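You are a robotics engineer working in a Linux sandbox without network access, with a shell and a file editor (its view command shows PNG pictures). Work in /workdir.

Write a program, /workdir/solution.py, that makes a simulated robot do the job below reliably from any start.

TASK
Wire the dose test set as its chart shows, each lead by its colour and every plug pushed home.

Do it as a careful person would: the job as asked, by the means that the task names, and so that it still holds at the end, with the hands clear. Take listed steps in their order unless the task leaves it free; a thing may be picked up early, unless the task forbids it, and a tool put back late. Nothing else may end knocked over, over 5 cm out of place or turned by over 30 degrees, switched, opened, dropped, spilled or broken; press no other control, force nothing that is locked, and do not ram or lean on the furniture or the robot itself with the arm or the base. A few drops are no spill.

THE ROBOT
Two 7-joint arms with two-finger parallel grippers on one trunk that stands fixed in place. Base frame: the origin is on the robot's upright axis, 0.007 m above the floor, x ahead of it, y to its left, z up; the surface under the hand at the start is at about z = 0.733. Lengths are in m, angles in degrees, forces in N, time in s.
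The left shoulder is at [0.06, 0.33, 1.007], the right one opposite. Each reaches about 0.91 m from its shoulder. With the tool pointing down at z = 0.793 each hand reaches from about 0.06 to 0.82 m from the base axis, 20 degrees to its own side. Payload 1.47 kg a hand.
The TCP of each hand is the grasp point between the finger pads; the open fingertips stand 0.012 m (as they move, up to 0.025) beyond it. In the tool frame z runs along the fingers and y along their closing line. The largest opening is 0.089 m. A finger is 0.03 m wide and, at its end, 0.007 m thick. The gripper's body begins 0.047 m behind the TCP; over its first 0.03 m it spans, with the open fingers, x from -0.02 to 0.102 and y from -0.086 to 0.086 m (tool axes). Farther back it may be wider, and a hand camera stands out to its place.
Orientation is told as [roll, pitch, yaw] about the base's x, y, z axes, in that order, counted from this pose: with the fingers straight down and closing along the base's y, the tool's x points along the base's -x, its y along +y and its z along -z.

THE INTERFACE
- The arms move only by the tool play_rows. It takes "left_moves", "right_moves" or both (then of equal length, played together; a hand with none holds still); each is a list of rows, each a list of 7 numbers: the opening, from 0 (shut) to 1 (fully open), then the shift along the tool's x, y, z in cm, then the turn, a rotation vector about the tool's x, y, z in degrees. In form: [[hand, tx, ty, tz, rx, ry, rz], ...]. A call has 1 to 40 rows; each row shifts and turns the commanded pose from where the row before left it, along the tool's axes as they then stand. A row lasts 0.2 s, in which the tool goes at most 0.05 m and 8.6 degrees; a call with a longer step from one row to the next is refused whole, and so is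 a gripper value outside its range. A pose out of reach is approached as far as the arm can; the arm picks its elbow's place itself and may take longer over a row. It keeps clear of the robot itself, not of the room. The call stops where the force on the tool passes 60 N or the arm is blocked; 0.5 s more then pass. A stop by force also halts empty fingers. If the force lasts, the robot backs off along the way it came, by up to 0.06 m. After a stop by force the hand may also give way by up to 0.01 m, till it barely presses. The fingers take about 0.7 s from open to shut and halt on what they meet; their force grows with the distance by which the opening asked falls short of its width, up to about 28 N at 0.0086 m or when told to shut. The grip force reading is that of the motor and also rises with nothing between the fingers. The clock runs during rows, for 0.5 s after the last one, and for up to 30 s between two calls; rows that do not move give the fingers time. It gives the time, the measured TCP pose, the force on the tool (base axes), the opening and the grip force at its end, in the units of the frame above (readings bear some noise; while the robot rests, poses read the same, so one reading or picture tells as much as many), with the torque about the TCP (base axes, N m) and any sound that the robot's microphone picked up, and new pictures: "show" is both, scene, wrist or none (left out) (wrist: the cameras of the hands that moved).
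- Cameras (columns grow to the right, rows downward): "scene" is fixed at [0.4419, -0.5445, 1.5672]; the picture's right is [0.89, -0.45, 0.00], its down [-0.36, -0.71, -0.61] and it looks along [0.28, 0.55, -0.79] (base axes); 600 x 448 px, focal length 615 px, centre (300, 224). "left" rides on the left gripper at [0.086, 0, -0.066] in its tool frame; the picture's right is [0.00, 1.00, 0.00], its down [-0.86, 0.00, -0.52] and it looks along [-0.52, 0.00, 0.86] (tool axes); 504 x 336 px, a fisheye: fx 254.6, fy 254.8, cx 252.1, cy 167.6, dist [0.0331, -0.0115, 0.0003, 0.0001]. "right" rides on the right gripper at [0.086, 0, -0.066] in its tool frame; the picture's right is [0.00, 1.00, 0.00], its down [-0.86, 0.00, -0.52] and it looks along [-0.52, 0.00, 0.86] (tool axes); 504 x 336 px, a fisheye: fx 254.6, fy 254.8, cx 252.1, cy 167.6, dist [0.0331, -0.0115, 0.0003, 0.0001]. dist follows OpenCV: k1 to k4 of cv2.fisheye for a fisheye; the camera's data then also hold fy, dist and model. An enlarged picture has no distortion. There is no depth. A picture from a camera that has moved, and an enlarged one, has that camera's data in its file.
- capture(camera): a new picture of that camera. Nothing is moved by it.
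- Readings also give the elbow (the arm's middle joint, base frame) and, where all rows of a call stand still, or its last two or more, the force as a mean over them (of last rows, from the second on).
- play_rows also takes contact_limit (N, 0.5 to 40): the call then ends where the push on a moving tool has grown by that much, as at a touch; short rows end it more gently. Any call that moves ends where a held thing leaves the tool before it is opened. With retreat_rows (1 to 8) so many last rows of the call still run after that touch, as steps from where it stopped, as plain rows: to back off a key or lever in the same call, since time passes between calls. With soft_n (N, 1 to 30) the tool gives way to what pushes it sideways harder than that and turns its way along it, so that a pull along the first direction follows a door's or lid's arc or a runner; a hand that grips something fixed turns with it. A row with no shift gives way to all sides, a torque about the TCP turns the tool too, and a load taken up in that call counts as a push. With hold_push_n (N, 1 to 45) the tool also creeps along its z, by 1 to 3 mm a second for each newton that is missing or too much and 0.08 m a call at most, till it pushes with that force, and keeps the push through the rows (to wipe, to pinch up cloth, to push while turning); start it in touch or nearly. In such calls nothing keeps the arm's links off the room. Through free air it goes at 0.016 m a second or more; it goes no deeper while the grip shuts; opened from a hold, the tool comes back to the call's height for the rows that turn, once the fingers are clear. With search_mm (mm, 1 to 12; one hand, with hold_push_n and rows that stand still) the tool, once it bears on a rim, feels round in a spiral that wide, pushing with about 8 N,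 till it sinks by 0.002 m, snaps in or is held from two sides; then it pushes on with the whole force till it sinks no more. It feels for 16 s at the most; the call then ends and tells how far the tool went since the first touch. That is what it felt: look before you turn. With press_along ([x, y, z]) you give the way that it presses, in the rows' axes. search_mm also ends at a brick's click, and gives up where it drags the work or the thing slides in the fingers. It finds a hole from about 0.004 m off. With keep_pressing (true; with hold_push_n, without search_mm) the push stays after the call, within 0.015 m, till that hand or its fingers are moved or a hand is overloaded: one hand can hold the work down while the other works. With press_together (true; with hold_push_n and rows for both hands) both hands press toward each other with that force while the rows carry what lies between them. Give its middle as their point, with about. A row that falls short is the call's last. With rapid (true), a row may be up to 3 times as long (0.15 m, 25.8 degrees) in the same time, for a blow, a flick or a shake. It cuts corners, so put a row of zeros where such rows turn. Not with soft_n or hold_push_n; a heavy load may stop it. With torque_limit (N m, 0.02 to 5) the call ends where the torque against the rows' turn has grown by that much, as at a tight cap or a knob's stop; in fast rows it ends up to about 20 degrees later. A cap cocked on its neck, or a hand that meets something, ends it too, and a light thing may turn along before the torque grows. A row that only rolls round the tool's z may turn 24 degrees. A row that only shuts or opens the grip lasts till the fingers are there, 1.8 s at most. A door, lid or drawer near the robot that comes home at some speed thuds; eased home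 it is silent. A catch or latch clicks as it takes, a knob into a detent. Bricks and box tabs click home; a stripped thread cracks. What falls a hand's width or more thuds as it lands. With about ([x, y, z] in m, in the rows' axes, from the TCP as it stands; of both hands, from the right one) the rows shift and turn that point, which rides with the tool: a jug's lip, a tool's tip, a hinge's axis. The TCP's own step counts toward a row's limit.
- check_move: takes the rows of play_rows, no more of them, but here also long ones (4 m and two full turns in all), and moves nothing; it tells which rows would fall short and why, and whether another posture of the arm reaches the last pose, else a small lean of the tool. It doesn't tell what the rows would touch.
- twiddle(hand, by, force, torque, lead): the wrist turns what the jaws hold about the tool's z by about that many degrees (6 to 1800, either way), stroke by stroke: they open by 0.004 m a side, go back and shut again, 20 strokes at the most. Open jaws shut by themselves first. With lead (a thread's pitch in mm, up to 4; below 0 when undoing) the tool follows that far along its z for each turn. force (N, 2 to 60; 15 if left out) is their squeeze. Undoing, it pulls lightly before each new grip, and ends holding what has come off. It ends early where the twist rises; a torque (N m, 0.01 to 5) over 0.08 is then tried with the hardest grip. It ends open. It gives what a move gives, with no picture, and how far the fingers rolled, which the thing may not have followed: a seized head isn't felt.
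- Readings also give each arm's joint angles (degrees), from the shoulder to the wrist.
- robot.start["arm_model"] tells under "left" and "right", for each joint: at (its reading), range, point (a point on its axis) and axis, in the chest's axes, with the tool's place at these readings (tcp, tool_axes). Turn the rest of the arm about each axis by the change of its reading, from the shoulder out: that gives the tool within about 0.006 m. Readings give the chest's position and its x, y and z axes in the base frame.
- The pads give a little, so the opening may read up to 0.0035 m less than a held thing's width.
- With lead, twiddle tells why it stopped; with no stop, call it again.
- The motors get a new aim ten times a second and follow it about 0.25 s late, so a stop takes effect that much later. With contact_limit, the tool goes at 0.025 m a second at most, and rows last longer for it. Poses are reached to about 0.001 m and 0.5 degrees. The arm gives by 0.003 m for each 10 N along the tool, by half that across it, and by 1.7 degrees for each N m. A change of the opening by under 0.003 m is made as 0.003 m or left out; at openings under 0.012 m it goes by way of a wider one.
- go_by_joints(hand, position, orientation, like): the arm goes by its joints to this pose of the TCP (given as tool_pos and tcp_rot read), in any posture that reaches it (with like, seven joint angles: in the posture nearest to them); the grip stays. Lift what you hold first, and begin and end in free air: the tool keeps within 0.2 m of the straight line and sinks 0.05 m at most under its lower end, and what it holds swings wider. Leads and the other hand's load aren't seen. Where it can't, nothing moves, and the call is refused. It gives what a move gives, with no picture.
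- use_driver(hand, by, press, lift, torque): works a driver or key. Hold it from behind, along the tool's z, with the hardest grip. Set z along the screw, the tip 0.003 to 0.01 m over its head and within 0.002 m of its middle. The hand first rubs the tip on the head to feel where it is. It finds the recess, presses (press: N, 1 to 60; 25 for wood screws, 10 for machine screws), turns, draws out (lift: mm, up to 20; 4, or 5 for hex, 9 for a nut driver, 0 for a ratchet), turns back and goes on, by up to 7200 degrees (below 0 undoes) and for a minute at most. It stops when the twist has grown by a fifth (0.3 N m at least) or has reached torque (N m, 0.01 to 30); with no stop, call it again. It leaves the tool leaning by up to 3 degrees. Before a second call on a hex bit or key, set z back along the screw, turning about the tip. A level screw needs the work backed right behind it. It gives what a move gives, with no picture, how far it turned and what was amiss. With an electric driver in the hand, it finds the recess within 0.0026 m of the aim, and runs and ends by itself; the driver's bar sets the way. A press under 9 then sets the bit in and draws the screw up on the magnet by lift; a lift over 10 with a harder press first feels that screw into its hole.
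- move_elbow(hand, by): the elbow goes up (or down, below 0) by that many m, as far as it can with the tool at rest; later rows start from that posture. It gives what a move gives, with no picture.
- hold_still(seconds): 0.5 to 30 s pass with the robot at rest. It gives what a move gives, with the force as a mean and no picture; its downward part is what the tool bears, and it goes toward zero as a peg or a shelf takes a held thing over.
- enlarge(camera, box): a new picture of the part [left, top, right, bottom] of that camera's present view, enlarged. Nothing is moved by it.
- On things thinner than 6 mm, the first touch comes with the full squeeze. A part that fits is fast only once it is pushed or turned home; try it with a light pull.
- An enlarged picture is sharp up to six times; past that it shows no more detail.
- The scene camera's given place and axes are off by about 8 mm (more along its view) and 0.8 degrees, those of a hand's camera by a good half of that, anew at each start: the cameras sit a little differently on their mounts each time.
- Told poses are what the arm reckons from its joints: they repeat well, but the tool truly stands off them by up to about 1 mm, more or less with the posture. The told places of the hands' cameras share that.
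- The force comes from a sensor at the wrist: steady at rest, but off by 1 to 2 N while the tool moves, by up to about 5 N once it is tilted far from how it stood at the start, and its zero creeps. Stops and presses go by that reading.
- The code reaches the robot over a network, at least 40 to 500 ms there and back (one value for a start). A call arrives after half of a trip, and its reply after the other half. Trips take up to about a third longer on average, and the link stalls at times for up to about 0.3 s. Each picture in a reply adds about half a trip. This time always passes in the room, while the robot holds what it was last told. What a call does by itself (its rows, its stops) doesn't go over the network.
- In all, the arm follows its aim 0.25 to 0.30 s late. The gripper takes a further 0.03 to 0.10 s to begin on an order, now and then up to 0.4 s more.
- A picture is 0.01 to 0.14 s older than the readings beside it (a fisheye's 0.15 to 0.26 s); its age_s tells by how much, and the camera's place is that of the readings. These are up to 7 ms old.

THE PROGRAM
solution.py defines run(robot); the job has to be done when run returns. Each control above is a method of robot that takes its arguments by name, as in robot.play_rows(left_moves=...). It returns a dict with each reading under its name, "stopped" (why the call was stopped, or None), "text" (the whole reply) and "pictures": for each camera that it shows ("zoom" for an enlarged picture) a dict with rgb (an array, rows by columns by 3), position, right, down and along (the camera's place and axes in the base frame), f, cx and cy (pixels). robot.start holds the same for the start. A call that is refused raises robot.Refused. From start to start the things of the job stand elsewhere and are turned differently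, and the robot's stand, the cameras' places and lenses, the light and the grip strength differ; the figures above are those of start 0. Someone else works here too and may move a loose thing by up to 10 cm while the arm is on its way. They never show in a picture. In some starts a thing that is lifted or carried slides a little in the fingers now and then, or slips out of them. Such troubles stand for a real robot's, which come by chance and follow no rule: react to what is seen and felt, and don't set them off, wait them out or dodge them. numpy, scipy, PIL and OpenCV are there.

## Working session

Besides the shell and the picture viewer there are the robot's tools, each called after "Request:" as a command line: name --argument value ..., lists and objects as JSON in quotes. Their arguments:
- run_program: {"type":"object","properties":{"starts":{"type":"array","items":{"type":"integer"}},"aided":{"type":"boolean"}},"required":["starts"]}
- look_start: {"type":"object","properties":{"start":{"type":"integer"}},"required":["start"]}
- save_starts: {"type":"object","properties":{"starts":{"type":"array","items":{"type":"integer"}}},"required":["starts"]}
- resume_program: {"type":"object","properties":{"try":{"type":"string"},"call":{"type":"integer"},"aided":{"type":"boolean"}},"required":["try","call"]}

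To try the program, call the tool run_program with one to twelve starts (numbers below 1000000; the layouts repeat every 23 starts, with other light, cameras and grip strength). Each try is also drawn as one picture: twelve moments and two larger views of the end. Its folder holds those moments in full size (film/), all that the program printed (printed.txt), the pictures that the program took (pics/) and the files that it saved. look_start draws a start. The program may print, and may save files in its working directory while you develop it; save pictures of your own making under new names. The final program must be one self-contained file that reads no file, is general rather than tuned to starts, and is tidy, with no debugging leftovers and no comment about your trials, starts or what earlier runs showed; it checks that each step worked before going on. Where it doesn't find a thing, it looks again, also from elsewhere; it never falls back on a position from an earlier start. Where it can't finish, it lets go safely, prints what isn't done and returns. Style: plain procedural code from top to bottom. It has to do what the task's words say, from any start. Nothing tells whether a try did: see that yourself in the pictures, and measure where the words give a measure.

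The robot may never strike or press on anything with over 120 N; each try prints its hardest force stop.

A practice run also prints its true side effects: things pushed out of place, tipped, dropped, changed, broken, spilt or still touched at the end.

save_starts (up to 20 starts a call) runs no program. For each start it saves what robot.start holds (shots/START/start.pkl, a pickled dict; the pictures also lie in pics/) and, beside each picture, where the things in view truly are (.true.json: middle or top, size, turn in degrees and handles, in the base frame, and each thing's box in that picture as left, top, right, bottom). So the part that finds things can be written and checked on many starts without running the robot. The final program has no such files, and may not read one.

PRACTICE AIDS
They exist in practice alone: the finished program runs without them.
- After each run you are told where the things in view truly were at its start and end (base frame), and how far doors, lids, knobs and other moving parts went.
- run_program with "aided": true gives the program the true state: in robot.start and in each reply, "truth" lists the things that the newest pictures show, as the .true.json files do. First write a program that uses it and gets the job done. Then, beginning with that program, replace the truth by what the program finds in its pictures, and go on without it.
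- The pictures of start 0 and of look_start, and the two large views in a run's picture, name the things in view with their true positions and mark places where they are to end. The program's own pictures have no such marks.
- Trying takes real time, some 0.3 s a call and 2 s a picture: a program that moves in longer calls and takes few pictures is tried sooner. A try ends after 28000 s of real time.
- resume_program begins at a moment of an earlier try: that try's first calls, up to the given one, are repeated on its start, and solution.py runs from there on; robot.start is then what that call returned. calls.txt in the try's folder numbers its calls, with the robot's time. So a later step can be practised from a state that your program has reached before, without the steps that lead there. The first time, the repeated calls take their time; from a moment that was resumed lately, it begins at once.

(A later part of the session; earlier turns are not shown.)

```bash
cd /workdir; ls; ls src dev runs | head -100; wc -l src/*.py; cat src/00_head.py src/10_move.py
```

```text
__pycache__
dev
pics
runs
shots
solution.py
src
start0
view
dev:
ba0.py
base.py
blue.py
cal0_left.npy
cal0_right.npy
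cal1.pkl
cal1.py
cal2.py
cal3.py
calls.py
collect.py
colstat.py
debug_tail.py
exp_head.py
inhand0.py
inhand1.py
lib.py
m1.py
m2.py
mk.sh
mont.py
mountvar.py
shape.py
show.py
show_survey.py
summ.py
t_find.py
t_map.py
t_map2.py
t_plan.py
tips0.py

runs:
003_start0
004_start0
005_start0
006_start0
007_start0
007_start1
007_start10
007_start11
007_start2
007_start3
007_start4
007_start5
007_start6
007_start7
007_start8
007_start9
008_start0
008_start1
008_start2
008_start3

src:
00_head.py
10_move.py
20_find.py
30_cal.py
40_map.py
50_grasp.py
55_held.py
60_plug.py
90_main.py
  170 src/00_head.py
  131 src/10_move.py
   62 src/20_find.py
  196 src/30_cal.py
   86 src/40_map.py
  182 src/50_grasp.py
   51 src/55_held.py
   55 src/60_plug.py
   70 src/90_main.py
 1003 total
"""Wire the dose test set: four leads, eight plugs, each pushed home in its socket.

The set is found in the pictures, and each hand's camera is calibrated on its sockets.
Then, plug by plug: look over the mat, take a plug that the fingers can get at, see how
it sits in the fingers, line it up with its socket and push until it snaps in.

Poses are 4 x 4 matrices; lengths are in m and angles in degrees.
Set frame: origin on the mat below the middle of the box fronts, x into the boxes, z up.
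Plug frame: origin in the middle of the body, x along the pin.
"""
import cv2
import numpy as np
from scipy import ndimage
from scipy.optimize import least_squares
from scipy.spatial import ConvexHull
from scipy.spatial.transform import Rotation

HANDS = {"left": 1, "right": -1}
OTHER = {"left": "right", "right": "left"}

# The wiring of the chart: each socket, its lead's colour and its place along the row.
# Sizes of the set and its plugs are nominal; their common scale is measured.
SOCKETS = {
    "ion chamber OUT": ("blue", 0.235),
    "printer DATA": ("white", 0.1391),
    "electrometer POWER": ("red", 0.05474),
    "electrometer kV": ("yellow", 0.01824),
    "electrometer DOSE": ("blue", -0.01824),
    "electrometer PRINT": ("white", -0.05474),
    "kV sensor OUT": ("yellow", -0.1391),
    "battery OUT": ("red", -0.235),
}
ORDER = ["electrometer DOSE", "electrometer POWER", "electrometer PRINT", "electrometer kV",
         "printer DATA", "kV sensor OUT", "ion chamber OUT", "battery OUT"]
SOCKET_HEIGHT, LABEL_HEIGHT = 0.0398, 0.061
HOLE = {"blue": (0.0034,), "red": (0.003,), "yellow": (0.002,), "white": (0.0062, 0.0026)}
PIN = {"blue": 0.0287, "red": 0.0082, "yellow": 0.0127, "white": 0.0082}
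COLOURS = list(PIN)
TINT = {"blue": (-2.4, 0, 2.4), "red": (1.0, -1.4, 0.4), "yellow": (0, 1.3, -1.3), "white": (0, 0.7, 0.8)}
HALF_LENGTH, SLEEVE_LENGTH, CORD_RADIUS = 0.015, 0.009, 0.002
HALF_WIDTH = {"blue": 0.0067, "red": 0.0067, "yellow": 0.0067, "white": 0.0086}
HALF_HEIGHT = {"blue": 0.0067, "red": 0.0067, "yellow": 0.0067, "white": 0.0058}

# Boxes: middle along the row, half width, rough colour of the front and of the top.
BOXES = [
    (0.235, 0.034, (150, 150, 160), (205, 205, 215)),
    (0.139, 0.034, (155, 150, 145), (210, 205, 200)),
    (0.0, 0.075, (25, 80, 78), (60, 130, 125)),
    (-0.139, 0.034, (140, 80, 25), (170, 115, 55)),
    (-0.235, 0.034, (40, 40, 45), (85, 80, 70)),
]
BOX_DEPTH, BOX_HEIGHT = 0.08, 0.073
MAT_NEAR, MAT_HALF, MAT_THICKNESS = -0.235, 0.278, 0.008
MAT_COLOUR, TABLE_COLOUR = (88, 102, 110), (185, 200, 190)
ROUGH_MAT_Z = 0.747

MAP_PITCH, LYING_HEIGHT, PLUG_RATING = 0.001, 0.007, 0.5
MAP_AXES = np.arange(-0.32, 0.006, MAP_PITCH), np.arange(-0.36, 0.36, MAP_PITCH)

SHOULDER, WRIST_REACH, WRIST_BEHIND, WRIST_OFFSET = (0.06, 0.33, 1.007), 0.64, 0.247, 0.076
FULL_OPENING, FINGER_REACH, FINGER_HALF, FINGER_THICKNESS = 0.089, 0.025, 0.015, 0.007
FINGERTIP = (0.0141, 0.0499, 0.012)
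SAFE_HEIGHT, CARRY_HEIGHT, BLOCKED = 0.14, 0.07, 6.0
# The hand's outline from a fingertip backward: half size in x, y beyond the pad, z (tool axes).
HAND_OUTLINE = [(0.015, 0, 0.025), (0.015, 0.007, 0.025), (0.015, 0.012, 0.016), (0.015, 0.018, -0.012),
                (0.008, 0.034, -0.028), (0.008, 0.051, -0.044), (0.02, 0.045, -0.047), (0.02, 0.053, -0.07),
                (0.04, 0.045, -0.1)]
TOOL_DOWN = np.diag([-1.0, 1.0, -1.0, 1.0])


# ---------------------------------------------------------------- geometry

def pose(position=(0, 0, 0), yaw=0.0, pitch=0.0, roll=0.0):
    matrix = np.eye(4)
    matrix[:3, :3] = Rotation.from_euler("xyz", [roll, pitch, yaw], degrees=True).as_matrix()
    matrix[:3, 3] = position
    return matrix


def tool_pose(position, yaw=0.0, lean=0.0, roll=0.0):
    """A hand that faces along yaw, its fingers leaning forward from straight down."""
    return pose(position, yaw, -lean, roll) @ TOOL_DOWN


def inverse(matrix):
    return np.linalg.inv(matrix)


def apply(matrix, points):
    return np.asarray(points, float) @ matrix[:3, :3].T + matrix[:3, 3]


def apply_each(matrices, points):
    return points @ matrices[:, :3, :3].transpose(0, 2, 1) + matrices[:, None, :3, 3]


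def shifted(matrix, by):
    return pose(by) @ matrix


def angles(matrix):
    """Yaw, pitch and roll of a pose."""
    return Rotation.from_matrix(matrix[:3, :3]).as_euler("xyz", degrees=True)[::-1]


def wrap(angle, period=360.0):
    return (angle + period / 2) % period - period / 2


def lattice(*axes):
    return np.stack(np.meshgrid(*axes, indexing="ij"), -1).astype(float)


def best_pose(rate, centre, steps, counts):
    """The best rated pose, and its rating, on a lattice of shifts and turns in the centre's axes."""
    moves = lattice(*[step * np.arange(-n, n + 1) for step, n in zip(steps, counts)]).reshape(-1, 6)
    poses = np.tile(np.eye(4), (len(moves), 1, 1))
    poses[:, :3, 3] = moves[:, :3]
    poses[:, :3, :3] = Rotation.from_rotvec(moves[:, 3:], degrees=True).as_matrix()
    poses = centre @ poses
    ratings = np.concatenate([rate(poses[first:first + 2000]) for first in range(0, len(poses), 2000)])
    return poses[ratings.argmax()], ratings.max()


# ---------------------------------------------------------------- pictures

def as_view(picture):
    """A picture with its camera's told pose in the base frame."""
    camera = np.eye(4)
    axes = np.column_stack([picture["right"], picture["down"], picture["along"]])
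    camera[:3, :3] = Rotation.from_matrix(axes).as_matrix()
    camera[:3, 3] = picture["position"]
    return dict(picture, told=camera, camera=camera)


def project(view, points):
    local = apply(inverse(view["camera"]), points)
    flat = local[..., :2] / np.maximum(local[..., 2:], 1e-3)
    if view.get("model") == "fisheye":
        radius = np.maximum(np.linalg.norm(flat, axis=-1, keepdims=True), 1e-9)
        angle = np.arctan(radius)
        bend = 1 + sum(k * angle ** (2 * i + 2) for i, k in enumerate(view["dist"]))
        flat = flat * angle * bend / radius
    return flat * view["f"] + [view["cx"], view["cy"]]


def in_picture(view, pixels, margin=0):
    height, width = view["rgb"].shape[:2]
    return np.all((pixels >= margin) & (pixels <= np.array([width, height]) - 1 - margin), -1)


def sample(image, pixels):
    """The image's values at a two-dimensional array of pixel places."""
    return cv2.remap(np.asarray(image, np.float32), pixels.astype(np.float32), None,
                     cv2.INTER_LINEAR, borderMode=cv2.BORDER_REPLICATE)


def band(outside, inner, outer, pitch):
    """Weights that average over the places whose distance outside a shape lies in a range."""
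    mask = np.clip(0.5 + (outer - outside) / pitch, 0, 1) - np.clip(0.5 + (inner - outside) / pitch, 0, 1)
    return (mask / mask.sum()).astype(np.float32)


def peak(values):
    """Row and column of the highest value, to a fraction; None if that is on the border."""
    row, column = np.unravel_index(values.argmax(), values.shape)
    if not (0 < row < values.shape[0] - 1 and 0 < column < values.shape[1] - 1):
        return None
    lines = values[row - 1:row + 2, column], values[row, column - 1:column + 2]
    return np.array([row, column]) + [(a - c) / (2 * (a + c - 2 * b) - 1e-12) for a, b, c in lines]


# ---------------------------------------------------------------- moving and looking

def hand_pose(job, hand):
    roll, pitch, yaw = job["now"][hand + "_tcp_rot"]
    return pose(job["now"][hand + "_tool_pos"], yaw, pitch, roll) @ TOOL_DOWN


def hand_force(job, hand):
    return np.array(job["now"][hand + "_contact_force"])


def heading(hand, tool):
    """Which way a hand faces, counted the way round that its wrist can turn."""
    middle = 135 * HANDS[hand]
    return middle + wrap(np.degrees(np.arctan2(-tool[1, 0], -tool[0, 0])) - middle)


def stretch(hand, tool):
    """The share of its reach that an arm needs for a pose; over 1 if it can't take the pose."""
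    if not -25 < HANDS[hand] * heading(hand, tool) < 290:
        return np.inf
    x, y, z = apply(inverse(tool), np.multiply(SHOULDER, [1, HANDS[hand], 1]))
    return np.hypot(np.hypot(x, y) - WRIST_OFFSET, z + WRIST_BEHIND) / WRIST_REACH


def rows_between(start, goal, grip, step):
    shift = goal[:3, 3] - start[:3, 3]
    turn = Rotation.from_matrix(start[:3, :3].T @ goal[:3, :3]).as_rotvec(degrees=True)
    count = int(np.ceil(max(np.linalg.norm(shift) / step, np.linalg.norm(turn) / 8.0, 1)))
    axes, rows = start[:3, :3], []
    for _ in range(count):
        rows.append([grip, *(100 * shift @ axes / count).tolist(), *(turn / count).tolist()])
        axes = axes @ Rotation.from_rotvec(turn / count, degrees=True).as_matrix()
    return rows


def rows_along(job, hand, path, step):
    poses = [job["aim"][hand]]
    for goal in path:
        turn = heading(hand, goal) - heading(hand, poses[-1])
        if abs(turn) > 120:
            halfway = pose(yaw=turn / 2) @ poses[-1]
            halfway[:3, 3] = (poses[-1] + goal)[:3, 3] / 2
            poses.append(halfway)
        poses.append(goal)
    return [row for a, b in zip(poses, poses[1:]) for row in rows_between(a, b, job["grip"][hand], step)]


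def still_rows(job, hand, count):
    return [[job["grip"][hand]] + [0.0] * 6] * count


def play(job, **arguments):
    job["now"] = job["robot"].play_rows(**arguments)
    job["snapped"] |= "snap" in str(job["now"].get("heard"))
    return not job["now"]["stopped"]


def move_hands(job, paths, step=0.04, **options):
    """Move each hand through its list of poses; False if the move was stopped or fell short."""
    rows = {hand: rows_along(job, hand, path, step) for hand, path in paths.items()}
    length = max(len(own) for own in rows.values()) + 1
    rows = {hand + "_moves": own + still_rows(job, hand, length - len(own)) for hand, own in rows.items()}
    arrived = all(play(job, **{key: own[first:first + 40] for key, own in rows.items()}, **options)
                  for first in range(0, length, 40))
    for hand, path in paths.items():
        reached = hand_pose(job, hand)
        miss = inverse(reached) @ path[-1]
        short = np.linalg.norm(miss[:3, 3]) > 0.005 or np.abs(angles(miss)).max() > 2.5
        job["aim"][hand] = reached if short or job["now"]["stopped"] else path[-1]
        arrived &= not short
        if short and not job["now"]["stopped"]: dbg("SHORT", hand, miss[:3, 3] * 1000, angles(miss))
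    return arrived


def move(job, hand, *path, **options):
    """Move a hand through poses that are given in the set frame."""
    return move_hands(job, {hand: [job["set"] @ goal for goal in path]}, **options)


def nudge(job, hand, by, **options):
    return move(job, hand, shifted(inverse(job["set"]) @ job["aim"][hand], by), **options)


def tool_in_set(job, hand):
    return inverse(job["set"]) @ hand_pose(job, hand)


def settle(job, hand, point, goal):
    """Bring a point that rides with the tool onto its goal (set frame), by the measured pose."""
    for _ in range(2):
        miss = goal - apply(tool_in_set(job, hand), point)
        if np.linalg.norm(miss) > 0.0007:
            nudge(job, hand, np.clip(miss, -0.004, 0.004))


def set_opening(job, hand, opening, wait=True):
    job["grip"][hand] = float(min(opening / FULL_OPENING, 1.0))
    if wait:
        play(job, **{hand + "_moves": still_rows(job, hand, 3)})


def look(job, hand, points):
    """An enlarged picture of points of the set frame, with its camera's calibrated pose."""
    tool = hand_pose(job, hand)
    lens = dict(job["lens"][hand], camera=tool @ job["mount"][hand] @ job["skew"][hand])
    height, width = lens["rgb"].shape[:2]
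    pixels = project(lens, apply(job["set"], np.reshape(points, (-1, 3))))
    middle = (pixels.min(0) + pixels.max(0)) / 2
    half = int(np.clip(np.ptp(pixels, axis=0).max() / 2, 42, height / 2))
    column, row = np.clip(middle, half, [width - half, height - half]).astype(int).tolist()
    reply = job["robot"].enlarge(camera=hand, box=[column - half, row - half, column + half, row + half])
    view = as_view(reply["pictures"]["zoom"])
    return dict(view, camera=view["told"] @ job["skew"][hand], hand=hand, mount=inverse(tool) @ view["told"])


def rest_pose(job, hand):
    side = HANDS[hand]
    return tool_pose([0.36, side * max(0.4, side * job["set"][1, 3] + 0.42), 1.06], 30 * side)


def travel(job, hand, goal):
    """Take an empty hand to a pose high over the set, and the other one out of its way."""
    path = [job["set"] @ goal]
    rise = job["set"][2, 3] + SAFE_HEIGHT - job["aim"][hand][2, 3]
    if rise > 0.02:
        path.insert(0, shifted(job["aim"][hand], [0, 0, rise]))
    move_hands(job, {hand: path, OTHER[hand]: [rest_pose(job, OTHER[hand])]})
    return job["aim"][hand] is path[-1] or move_hands(job, {hand: path[-1:]})
```

```bash
cd /workdir; cat src/20_find.py src/30_cal.py
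```

```text
# ---------------------------------------------------------------- finding the set

def set_pattern():
    """Points on and around the set with the colour that each should roughly show."""
    row = np.arange(-0.265, 0.27, 0.02)
    depth = np.arange(MAT_NEAR + 0.015, -0.01, 0.03)
    parts = [(lattice([MAT_NEAR + 0.014, -0.12, -0.012], row, [0]), MAT_COLOUR),
             (lattice(depth, [0.016 - MAT_HALF, MAT_HALF - 0.016], [0]), MAT_COLOUR),
             (lattice(depth, [-0.016 - MAT_HALF, MAT_HALF + 0.016], [0]), TABLE_COLOUR),
             (lattice([MAT_NEAR - 0.012], row, [0]), TABLE_COLOUR)]
    for middle, half, front, top in BOXES:
        across = middle + np.linspace(0.008 - half, half - 0.008, round(half / 0.008))
        parts.append((lattice([0], across, [0.018, 0.045]), front))
        parts.append((lattice([0.015, 0.06], across, [BOX_HEIGHT]), top))
    points = np.concatenate([grid.reshape(-1, 3) for grid, _ in parts])
    colours = np.concatenate([np.tile(colour, (grid.size // 3, 1)) for grid, colour in parts])
    return points, colours


def shades(rgb):
    """Brightness and two colour contrasts, as logarithms: light only adds to them."""
    red, green, blue = np.moveaxis(np.log(np.asarray(rgb, np.float32) + 12), -1, 0)
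    return np.stack([(red + green + blue) / 3, red - green, green - blue], -1)


def search_set(views):
    """The pose at which the set's pattern agrees best with the views, or None."""
    points, colours = set_pattern()
    wanted = shades(colours)
    heights, level = np.unique(points[:, 2], return_inverse=True)
    step, corner = 0.004, np.array([0.0, -0.9])
    space = lattice(step * np.arange(300), step * np.arange(450), heights) + [*corner, ROUGH_MAT_Z]
    layers = []
    for view in views:
        pixels = project(view, space.reshape(300, -1, 3))
        seen = shades(sample(cv2.GaussianBlur(view["rgb"], (0, 0), 1.5), pixels))
        layers.append((seen.reshape(space.shape), in_picture(view, pixels).reshape(space.shape[:3])))

    def agreement(places, yaw):
        spots = places[:, None] + apply(pose(yaw=yaw), points)[:, :2]
        row, column = np.moveaxis(np.rint((spots - corner) / step).astype(int), -1, 0)
        total = 0
        for seen, inside in layers:
            weight = inside[row, column, level][..., None].astype(np.float32)
            count = weight.sum(1, keepdims=True) + 1e-3
            a, b = [(c - (c * weight).sum(1, keepdims=True) / count) * weight
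                    for c in (seen[row, column, level], wanted)]
            norm = np.sqrt((a * a).sum((1, 2)) * (b * b).sum((1, 2))) + 1e-3
            total = total + (a * b).sum((1, 2)) / norm * np.sqrt(weight.mean((1, 2)))
        return total / len(layers)

    middle, turn, score = np.array([0.66, 0.0]), 0.0, 0.0
    for stride, counts, turn_step in ((0.016, (14, 24, 6), 5.0), (0.004, (5, 5, 5), 1.0)):
        xs, ys, turns = [np.arange(-n, n + 1) for n in counts]
        places = middle + stride * lattice(xs, ys).reshape(-1, 2)
        turns = turn + turn_step * turns
        scores = np.array([agreement(places, yaw) for yaw in turns])
        i, j = np.unravel_index(scores.argmax(), scores.shape)
        middle, turn, score = places[j], turns[i], scores[i, j]
    return pose([*middle, ROUGH_MAT_Z], turn) if score > 0.45 else None


def locate_set(job):
    """Find the set roughly, if need be looking again from other places."""
    for spot in ([0.42, 0.18, 1.08], [0.34, 0.3, 1.12], [0.5, 0.15, 1.14]):
        paths = {hand: [tool_pose(np.multiply(spot, [1, side, 1]))] for hand, side in HANDS.items()}
        move_hands(job, paths, show="both")
        found = search_set([as_view(picture) for picture in job["now"]["pictures"].values()])
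        if found is not None:
            job["set"] = found
            return True
    return False


# ---------------------------------------------------------------- sockets and calibration

def socket_point(job, name, height=SOCKET_HEIGHT):
    return np.array([0.0, SOCKETS[name][1], height]) * job["scale"]


def front_patch(view, frame, middle, half_width, half_height, pitch):
    """Brightness on the plane of the box fronts: rows go along z, columns along y."""
    rows, columns = [np.arange(-round(h / pitch), round(h / pitch) + 1) for h in (half_height, half_width)]
    points = middle + pitch * lattice(rows, columns, [0])[:, :, 0, ::-1]
    pixels = project(view, apply(frame, points))
    return np.log(sample(view["rgb"], pixels).mean(2) + 10), in_picture(view, pixels).all()


def patch_point(middle, shape, place, pitch):
    row, column = (np.asarray(place) - (np.array(shape) - 1) / 2) * pitch
    return middle + [0, column, row]


def hole_contrasts(patch, colour, pitch):
    """How much darker a hole of this kind is, at each place, than its rim and than the panel."""
    up, across = np.abs(np.moveaxis(pitch * lattice(np.arange(-24, 25), np.arange(-36, 37)), -1, 0))
    size = HOLE[colour]
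    outside = np.hypot(up, across) - size[0] if len(size) == 1 else np.maximum(across - size[0], up - size[1])

    hole, rim, panel = [cv2.filter2D(patch, -1, band(outside, *span, pitch))
                        for span in ((-0.0016, 0), (0, 0.0008), (0.0013, 0.0025))]
    return rim - hole, panel - hole


def find_socket(job, view, name, reach):
    """Where a socket shows on the box fronts (set frame), near its expected place, or None."""
    frame, pitch, middle = job["set"], 0.00025, socket_point(job, name)
    if not in_picture(view, project(view, apply(frame, middle)), 25):
        return None
    patch, _ = front_patch(view, frame, middle, reach + 0.01, reach + 0.01, pitch)
    rim, panel = [c[40:-40, 40:-40] for c in hole_contrasts(patch, SOCKETS[name][0], pitch / job["scale"])]
    rim = np.where(ndimage.maximum_filter(panel, 5) > 0.06, rim, 0)
    place = peak(rim)
    if place is None or rim.max() < 0.2:
        return None
    return patch_point(middle, rim.shape, place, pitch)


def align_to_electrometer(job, view):
    """Shift the rough set frame onto the electrometer's row of four sockets."""
    pitch, middle = 0.0003, np.array([0, 0, SOCKET_HEIGHT])
    patch, _ = front_patch(view, job["set"], middle, 0.11, 0.05, pitch)
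    holes = [(np.sqrt(np.clip(np.minimum(*hole_contrasts(patch, colour, pitch)), 0, 0.5)), along / pitch)
             for name, (colour, along) in SOCKETS.items() if name.startswith("electrometer")]
    best = (0.0, None, None)
    for scale in np.arange(0.8, 1.2, 0.008):
        for slope in np.arange(-0.08, 0.081, 0.008):
            each = [np.roll(hole, (-round(along * slope), -round(along * scale)), (0, 1))[:, 220:-220]
                    for hole, along in holes]
            row = (np.mean(each, 0) + np.min(each, 0)) / 2
            if row.max() > best[0]:
                place = np.unravel_index(row.argmax(), row.shape)
                best = (row.max(), scale, patch_point(middle, row.shape, place, pitch))
    score, scale, found = best
    if score < 0.3:
        return None
    return job["set"] @ pose(found - scale * middle), scale


def find_fingertip(view, side):
    """The pixel of the middle of an open finger's dark end, or None."""
    pitch = 0.0002
    back, out = np.moveaxis(pitch * lattice(np.arange(-30, 31), np.arange(-40, 41)), -1, 0)
    outside = np.max([-back, 0.9 * (out - 0.003 - 0.55 * back), 0.9 * (-out - 0.003 - 0.45 * back)], 0)
    points = lattice(0.021 + pitch * np.arange(-90, 91), side * (0.05 + pitch * np.arange(-100, 101)), [0.105])
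    pixels = project(dict(view, camera=np.eye(4)), points[:, :, 0, [1, 0, 2]])
    patch = np.log(np.minimum(sample(view["rgb"], pixels).max(2), 90) + 10)
    contrast = cv2.filter2D(patch, -1, band(outside, 0, 0.001, pitch) - band(outside, -0.001, 0, pitch))
    place = peak(contrast)
    if place is None or contrast.max() < 0.35:
        return None
    return sample(pixels, place[None, None, ::-1])[0, 0]


def fit_set_and_cameras(job, sockets, tips):
    """Fit the set's pose and scale and the cameras' offsets on their mounts; gives the error in pixels."""
    rough = job["set"]
    spread = np.array(([0.005] * 3 + [0.5] * 3) * 2 + [0.03] * 3 + [5.0, 0.05])

    def unpack(x):
        x = x * spread
        skew = {"left": pose(x[:3], *x[3:6]), "right": pose(x[6:9], *x[9:12])}
        return skew, rough @ pose(x[12:15], x[15]), 1 + x[16]

    def misses(x):
        skew, frame, scale = unpack(x)
        on_set = [project(dict(view, camera=view["told"] @ skew[view["hand"]]), apply(frame, scale * point)) - pixel
                  for view, point, pixel in sockets]
        on_hand = [project(dict(view, camera=job["mount"][view["hand"]] @ skew[view["hand"]]), point) - pixel
                   for view, point, pixel in tips]
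        return np.concatenate(on_set + on_hand)

    fit = least_squares(lambda x: np.r_[misses(x), 0.4 * x], np.zeros(17), loss="soft_l1")
    job["skew"], job["set"], job["scale"] = unpack(fit.x)
    return np.median(np.abs(misses(fit.x)))


def face_boxes(job, hand, target, distance, lean, yaw=0.0):
    """Point a hand's camera at a place on the box fronts."""
    stance = tool_pose([0, 0, 0], yaw, lean)
    return travel(job, hand, shifted(stance, target - apply(stance @ job["mount"][hand], [0, 0, distance])))


def calibrate(job):
    """See the sockets and the fingertips from several sides, and keep the look of the labels."""
    views, sockets, tips = [], [], []
    for hand, side in HANDS.items():
        for along, distance, lean, yaw in ((0, 0.25, 30, 0), (0.03, 0.19, 20, -15),
                                           (0.185, 0.2, 35, 0), (0.17, 0.2, 15, 40)):
            target = np.array([0, side * along, 0.048])
            face_boxes(job, hand, target, distance, lean, side * yaw)
            fingers = apply(tool_in_set(job, hand), [[0, -0.068, 0], [0, 0.068, 0]])
            view = look(job, hand, [target + [0, 0.1, -0.03], target + [0, -0.1, -0.03], *fingers])
            if along == 0:
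                aligned = align_to_electrometer(job, view)
                if aligned is None:
                    return False
                job["set"], job["scale"] = aligned
            near = [name for name in SOCKETS if abs(SOCKETS[name][1] - target[1]) < 0.09]
            for name in near:
                found = find_socket(job, view, name, 0.009)
                if found is not None:
                    nominal = socket_point(job, name) / job["scale"]
                    sockets.append((view, nominal, project(view, apply(job["set"], found))))
            ends = [(np.multiply(FINGERTIP, [1, way, 1]), find_fingertip(view, way)) for way in (1, -1)]
            tips += [(view, point, pixel) for point, pixel in ends if pixel is not None]
            views.append((view, near))
            job["mount"][hand][:3, 3] = np.mean([v["mount"][:3, 3] for v, _ in views if v["hand"] == hand], 0)
            if len(sockets) < 3:
                return False
            error = fit_set_and_cameras(job, sockets, tips)
    job["labels"] = {}
    for view, near in views:
        view = dict(view, camera=view["told"] @ job["skew"][view["hand"]])
        for name in near:
            label, whole = front_patch(view, job["set"], socket_point(job, name, LABEL_HEIGHT), 0.02, 0.008, 0.0005)
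            if whole:
                job["labels"].setdefault(name, label)
    dbg("calibrated", len(sockets), len(tips), len(job["labels"]), error, job["set"][:3, 3] * 1000, angles(job["set"])[0], job["scale"], job=job)
    return len(sockets) >= 16 and error < 1.5


def track_set(job, views):
    """Follow a small shift of the set by the labels over its sockets; False if they aren't found."""
    frame, pitch, reach, sightings = job["set"], 0.0005, 0.014, []

    def strokes(patch):
        return cv2.GaussianBlur(patch, (0, 0), 1.2) - cv2.GaussianBlur(patch, (0, 0), 6, sigmaY=1.2)

    for view in views:
        for name, label in job["labels"].items():
            middle = socket_point(job, name, LABEL_HEIGHT)
            if not front_patch(view, frame, middle, 0.02, 0.008, 0.004)[1]:
                continue
            patch, _ = front_patch(view, frame, middle, 0.02 + reach, 0.008 + reach, pitch)
            match = cv2.matchTemplate(strokes(patch), strokes(label), cv2.TM_CCOEFF_NORMED)
            place = peak(match)
            if place is not None and match.max() > 0.6:
                found = patch_point(middle, match.shape, place, pitch)
                sightings.append((view, middle, project(view, apply(frame, found))))
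    if len(sightings) < 4:
        return False

    def moved(x):
        return frame @ pose([0.005 * x[0], 0.005 * x[1], 0], x[2])

    def misses(x):
        return np.concatenate([project(view, apply(moved(x), point)) - pixel for view, point, pixel in sightings])

    fit = least_squares(misses, np.zeros(3), loss="soft_l1")
    dbg("track", len(sightings), fit.x * [5, 5, 1], np.median(np.abs(fit.fun)))
    if np.median(np.abs(fit.fun)) > 2:
        return False
    if np.abs(fit.x).max() > 0.4:
        job["set"] = moved(fit.x)
    return True
```

```bash
cd /workdir; cat src/40_map.py src/50_grasp.py
```

```text
# ---------------------------------------------------------------- the leads on the mat

def bare_ground(seen, region):
    """The colour of the bare ground in a region, carried on smoothly under what lies on it."""
    if region.sum() < 100:
        return seen
    usual = np.median(seen[region], 0)
    ratio = np.log(seen / usual)
    bare = (region & (np.abs(ratio.mean(-1) + 0.25) < 0.45) & (np.ptp(ratio, axis=-1) < 0.1)).astype(np.float32)
    spread = cv2.GaussianBlur((seen - usual) * bare[..., None], (0, 0), 12)
    return usual + spread / (cv2.GaussianBlur(bare, (0, 0), 12)[..., None] + 0.02)


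def update_map(job, view, middle, half_width):
    """Enter a square into the map: how much each place, seen from above, looks like each lead."""
    spans = [np.flatnonzero(np.abs(axis - at) <= half_width) for axis, at in zip(MAP_AXES, middle)]
    points = lattice(MAP_AXES[0][spans[0]], MAP_AXES[1][spans[1]], [LYING_HEIGHT])[:, :, 0]
    pixels = project(view, apply(job["set"], points))
    seen, shown = sample(cv2.GaussianBlur(view["rgb"], (0, 0), 0.6), pixels) + 10, in_picture(view, pixels)
    eye = (inverse(job["set"]) @ view["camera"])[:3, 3]
    below = (eye + (points - eye) * eye[2] / (eye[2] - LYING_HEIGHT)) / job["scale"]
    off_mat = np.maximum(MAT_NEAR - below[..., 0], np.abs(below[..., 1]) - MAT_HALF)
    before_boxes = shown & (below[..., 0] < -0.002)
    mat = bare_ground(seen, before_boxes & (off_mat < -0.003))
    table = bare_ground(seen, before_boxes & (off_mat > 0.003) & (off_mat < 0.03))
    contrast = (seen - np.where(off_mat[..., None] < -0.003, mat, table)) / mat
    tints = contrast @ np.array([TINT[colour] for colour in COLOURS], np.float32).T
    full = 0.8 * cv2.GaussianBlur(tints * before_boxes[..., None], (0, 0), 2.5).max((0, 1))
    shares = np.clip((tints / np.maximum(full, 1) - 0.2) / 0.5, 0, 1)
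    shares[..., -1] *= 1 - shares[..., :-1].max(-1)
    for along, half, *_ in BOXES:
        front = shown & ~before_boxes & (np.abs(below[..., 1] - along) < half + 0.004)
        if front.any():
            shares[front] *= np.percentile(shares[front], 60, axis=0) < 0.2
    part = np.ix_(*spans)
    job["map"][part] = np.where(shown[..., None], shares, job["map"][part])


def on_map(layer, points):
    return sample(layer, (points[..., 1::-1] - [MAP_AXES[1][0], MAP_AXES[0][0]]) / MAP_PITCH)


def map_point(row, column):
    return np.array([MAP_AXES[0][row], MAP_AXES[1][column], LYING_HEIGHT])


def outside_plug(colour, points):
    """How far points lie outside a plug's outline, seen from above and without its pin."""
    along, across = points[..., 0], np.abs(points[..., 1])
    body = np.maximum(np.abs(along) - HALF_LENGTH, across - HALF_WIDTH[colour])
    radius = np.interp(-along - HALF_LENGTH, [0, SLEEVE_LENGTH, 0.01], [0.0037, 0.0026, CORD_RADIUS])
    return np.minimum(body, np.maximum(along, across - radius))


def fit_lying_plug(job, colour, spot):
    """The pose (set frame) of the plug that the map shows near a spot, and how well it fits."""
    points = lattice(np.arange(-0.032, 0.02, 0.001), np.arange(-0.013, 0.0135, 0.001), [0]).reshape(-1, 3)
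    if colour == "white":
        points = points[(points[:, 0] < HALF_LENGTH) | (np.abs(points[:, 1]) > HOLE[colour][0])]
    outside = outside_plug(colour, points)
    weights = band(outside, -0.005, 0, 0.001) - band(outside, 0, 0.004, 0.001)
    points, weights = job["scale"] * points[weights != 0], weights[weights != 0]
    layer = job["map"][..., COLOURS.index(colour)].copy()

    def rate(poses):
        return on_map(layer, apply_each(poses, points)) @ weights

    rough, _ = best_pose(rate, pose(spot), [0.002, 0.002, 0, 0, 0, 10], [4, 4, 0, 0, 0, 9])
    return max((best_pose(rate, rough @ pose(yaw=turn), [0.0007, 0.0005, 0, 0, 0, 1.5], [7, 3, 0, 0, 0, 6])
                for turn in (0, 180)), key=lambda fit: fit[1])


def find_plugs(job, colour, count):
    """The poses of up to so many loose plugs of a colour."""
    core = cv2.GaussianBlur(job["map"][..., COLOURS.index(colour)], (0, 0), 0.006 / MAP_PITCH)
    tops = np.argwhere((core == ndimage.maximum_filter(core, 11)) & (core > 0.4))
    tops = sorted(tops, key=lambda top: -core[tuple(top)])[:8]
    fits = [fit_lying_plug(job, colour, map_point(*top)) for top in tops]
    dbg(colour, [round(float(f[1]), 2) for f in fits])
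    plugs = []
    for plug, rating in sorted(fits, key=lambda fit: -fit[1]):
        if rating > PLUG_RATING and all(np.linalg.norm((plug - other)[:3, 3]) > 0.011 for other in plugs):
            plugs.append(plug)
    return plugs[:count]


# ---------------------------------------------------------------- choosing a grasp

def obstacle_heights(job):
    """A map of how high the leads stand: cords are thin, plugs are thick."""
    disc = cv2.getStructuringElement(cv2.MORPH_ELLIPSE, (10, 10))
    bulk = cv2.morphologyEx(job["map"], cv2.MORPH_OPEN, disc).max(-1)
    return 0.0045 * job["map"].max(-1) ** 2 + 0.009 * bulk ** 2


def hand_points(opening):
    outline = np.array(HAND_OUTLINE) + [0, opening / 2, 0]
    outline = np.r_[outline, (outline[1:] + outline[:-1]) / 2]
    camera = lattice([0.069, 0.103], [-0.017, 0.017], [-0.083, -0.049]).reshape(-1, 3)
    return np.concatenate([outline * [x, y, 1] for x in (1, -1) for y in (1, -1)] + [camera])


def hits_set(job, points):
    """Whether any point (set frame) comes near the boxes or a plug that is already in."""
    x, y, z = points.T / job["scale"]
    hit = (np.abs(y) < MAT_HALF) & (x > -0.003) & (z < BOX_HEIGHT + np.where(x > 0.012, 0.018, 0.004))
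    for name in job["filled"]:
        hit |= (x > -0.05) & (np.abs(y - SOCKETS[name][1]) < 0.013) & (z < SOCKET_HEIGHT + 0.011)
    return hit.any()


def grip_pose(lean, roll, opening, height):
    """A hand with its fingers just behind a plug's face and their lowest corner at a height (plug frame)."""
    tool = pose(roll=roll) @ tool_pose([0, 0, 0], 0, lean)
    outer = opening / 2 + FINGER_THICKNESS
    corners = apply(tool, lattice([-FINGER_HALF, FINGER_HALF], [-outer, outer], [FINGER_REACH]).reshape(-1, 3))
    rise = height - corners[:, 2].min()
    return shifted(tool, [HALF_LENGTH - 0.004 - corners[:, 0].max(), -rise * np.tan(np.radians(roll)), rise])


def seat_pose(job, name):
    return pose(socket_point(job, name) - [HALF_LENGTH * job["scale"], 0, 0])


def plan_grasp(job, heights, thing, half_width, leans, goal):
    """The cheapest way to take a lying plug or cord to its goal: cost, hand, tool pose and opening."""
    plans = []
    strip = lattice(np.arange(-0.022, 0.014, 0.001), np.arange(-0.025, 0.0255, 0.001), [0])[:, :, 0]
    around = on_map(heights, apply(thing, strip)) * (np.abs(strip[..., 1]) > half_width + 0.002)
    choices = lattice(leans, [0, 7, -7, 13, -13], [0.004, 0.002], [0.001, 0.0045]).reshape(-1, 4)
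    for lean, roll, gap, clearance in choices:
        opening = 2 * (half_width + gap)
        grip = grip_pose(lean, roll, opening, clearance - thing[2, 3])
        edge = apply(grip, lattice(np.linspace(FINGER_HALF, -FINGER_HALF, 16), [0], [FINGER_REACH])[:, 0, 0])
        top = min(1.4 * half_width, 0.0095) - thing[2, 3]
        hold = np.clip((top - edge[:, 2]) / min(half_width, 0.0056), 0, 1).mean()
        tool = thing @ grip
        if hold < 0.2 or hits_set(job, apply(tool, hand_points(opening))):
            continue
        sole = thing[2, 3] + np.interp(strip[..., 0], edge[:, 0], edge[:, 2])
        sole = sole + strip[..., 1] * np.tan(np.radians(roll))
        under = np.abs(strip[..., 1]) < opening / 2 + FINGER_THICKNESS + 0.0005
        crowding = np.sum(np.maximum(around - sole, 0) ** 2 * under) / 0.0005
        cost = crowding + 0.3 / hold + abs(lean - leans[0]) / 50 + abs(roll) / 30 + 0.3 * (gap < 0.003)
        for hand in HANDS:
            here, there = [stretch(hand, job["set"] @ place @ grip) for place in (thing, goal)]
            if here < 1:
                turn = abs(heading(hand, tool) - heading(hand, goal @ grip))
                strain = 8 * max(min(max(here, there), 1) - 0.93, 0) + 3 * (there > 1) + 2 * (turn > 200)
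                plans.append({"cost": cost + strain + turn / 400 + 0.3 * here, "hand": hand, "tool": tool,
                              "opening": opening, "reaches": there <= 1})
                plans[-1]["info"] = dbg_info(lean, roll, gap * 1000, clearance * 1000, hold, crowding, here, there)
    return min(plans, key=lambda plan: plan["cost"], default={"cost": np.inf})


def free_spot(job, heights, near, yaw):
    """A pose for a plug on a clear part of the mat, not far from a place."""
    spots = lattice(np.arange(-0.19, -0.085, 0.005), np.arange(-0.2, 0.201, 0.005), [LYING_HEIGHT])[:, :, 0]
    crowding = on_map(cv2.GaussianBlur(heights, (0, 0), 0.014 / MAP_PITCH), spots)
    cost = 100 * crowding + np.linalg.norm(spots - near, axis=-1)
    return pose(spots[np.unravel_index(cost.argmin(), cost.shape)], yaw)


# ---------------------------------------------------------------- taking and laying down

def survey(job):
    """Look over the mat with both hands and draw the map anew; False if the set isn't where it was."""
    for hand in HANDS:
        set_opening(job, hand, FULL_OPENING, wait=False)
    move_hands(job, {hand: [job["set"] @ tool_pose([-0.174, 0.15 * side, 0.315])] for hand, side in HANDS.items()})
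    views = [look(job, hand, lattice([-0.3, 0.07], [-0.05 * side, 0.35 * side], [0])) for hand, side in HANDS.items()]
    dbg("survey", views=views, job=job)
    if not track_set(job, views):
        return None
    job["map"] = np.zeros((len(MAP_AXES[0]), len(MAP_AXES[1]), len(COLOURS)), np.float32)
    for view in views:
        update_map(job, view, [-0.16, 0.18 * HANDS[view["hand"]]], 0.185)
    return views


def look_closely(job, hand, thing):
    """Renew the map around a lying thing from right above it."""
    yaw = HANDS[hand] * np.clip(HANDS[hand] * heading(hand, thing @ TOOL_DOWN), -15, 280)
    for lean in (0, 10, 20, 30):
        stance = pose([*thing[:2, 3], 0], yaw) @ tool_pose([0.025 - 0.0015 * lean, 0, SAFE_HEIGHT], 0, lean)
        if stretch(hand, job["set"] @ stance) < 0.97:
            break
    travel(job, hand, stance)
    view = look(job, hand, apply(thing, lattice([-0.06, 0.06], [-0.06, 0.06], [0])))
    dbg("close", view=view, thing=thing, job=job)
    update_map(job, view, thing[:2, 3], 0.06)


def let_go(job, hand):
    """Open the fingers a little and draw them up and back."""
    set_opening(job, hand, job["now"][hand + "_opening"] + 0.009)
    start = inverse(job["set"]) @ job["aim"][hand]
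    clear = shifted(start, -0.025 * start[:3, 2])
    move(job, hand, clear, shifted(clear, [-0.02, 0, max(SAFE_HEIGHT - clear[2, 3], 0)]), step=0.02)


def close_on(job, plan, width):
    """Lower the fingers round a thing and shut them; False, with the hand clear again, if that fails."""
    hand, tool, tip = plan["hand"], plan["tool"], [0, 0, FINGER_REACH]
    up = np.cross(tool[:3, 1], np.cross([0, 0, 1], tool[:3, 1]))
    above = shifted(tool, 0.018 * up)
    set_opening(job, hand, plan["opening"], wait=False)
    if move(job, hand, shifted(above, [0, 0, max(SAFE_HEIGHT - 0.015 - above[2, 3], 0)])):
        if move(job, hand, above, contact_limit=8):
            settle(job, hand, tip, apply(above, tip))
            if not nudge(job, hand, -0.018 * up, step=0.003, contact_limit=4):
                nudge(job, hand, 0.0012 * up)
    early = (tool_in_set(job, hand) - tool)[2, 3]
    if early < 0.0045:
        set_opening(job, hand, 0)
    opening = job["now"][hand + "_opening"]
    dbg("closed", early * 1000, opening * 1000, width * 1000, hand_force(job, hand))
    if early < 0.0045 and -0.0025 < opening - width < 0.0018:
        return True
    let_go(job, hand)
    return False


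def carry(job, hand, held, goal):
    """Lift a held plug over the other leads and bring it above a goal; False if it is lost or caught."""
    width, start = job["now"][hand + "_opening"], inverse(job["set"]) @ job["aim"][hand] @ held
    lifted = shifted(start, [0, 0, max(0.03 - start[2, 3], 0)])
    path = [lifted] + [shifted(end, [min(-0.07 - end[0, 3], 0), 0, CARRY_HEIGHT - end[2, 3]]) for end in (start, goal)]
    arrived = move(job, hand, *[plug @ inverse(held) for plug in path], contact_limit=10)
    dbg("carried", arrived, job["now"]["stopped"], job["now"][hand + "_opening"], hand_force(job, hand))
    return arrived and job["now"][hand + "_opening"] > width - 0.003


def lay_down(job, hand, held, spot):
    """Put a held plug on the mat, at the spot if it gets there, and let go."""
    if spot is not None:
        carry(job, hand, held, spot)
    plug = tool_in_set(job, hand) @ held
    if not nudge(job, hand, [0, 0, LYING_HEIGHT + 0.001 - plug[2, 3]], contact_limit=4):
        nudge(job, hand, [0, 0, 0.0015])
    let_go(job, hand)


def tug(job, colour, plug):
    """Draw a plug that the fingers can't get at to a free place by its cord."""
    layer, heights = job["map"][..., COLOURS.index(colour)], obstacle_heights(job)
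    cord = np.array([map_point(*place) for place in np.argwhere((layer > 0.7) & (heights < 0.006))]).reshape(-1, 3)
    tail, plans = apply(plug, [-0.04, 0, 0]), []
    for point in cord[np.argsort(np.linalg.norm(cord - tail, axis=1))[:600:20]]:
        piece = cord[np.linalg.norm(cord - point, axis=1) < 0.009]
        way = np.linalg.svd(piece - piece.mean(0), full_matrices=False)[2][0]
        for turn in (0, 180):
            thing = pose(piece.mean(0), np.degrees(np.arctan2(way[1], way[0])) + turn)
            plan = plan_grasp(job, heights, thing, CORD_RADIUS, (0, 6), thing)
            plans.append((plan["cost"] + 30 * np.linalg.norm(point - tail), plan))
    cost, plan = min(plans, key=lambda entry: entry[0], default=(np.inf, None))
    dbg("tug", colour, cost, plan and plan.get("info"))
    if cost == np.inf or not close_on(job, plan, 2 * CORD_RADIUS):
        return False
    hand = plan["hand"]
    held = inverse(tool_in_set(job, hand)) @ plug
    nudge(job, hand, [0, 0, 0.01] - 0.025 * plug[:3, 0] * [plug[0, 0] > 0, 1, 0], contact_limit=8)
    spot = free_spot(job, heights, apply(plug, [-0.03, 0, 0]), angles(plug)[0])
    move(job, hand, shifted(spot, [0, 0, 0.02]) @ inverse(held), contact_limit=8)
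    lay_down(job, hand, held, None)
    return True
```

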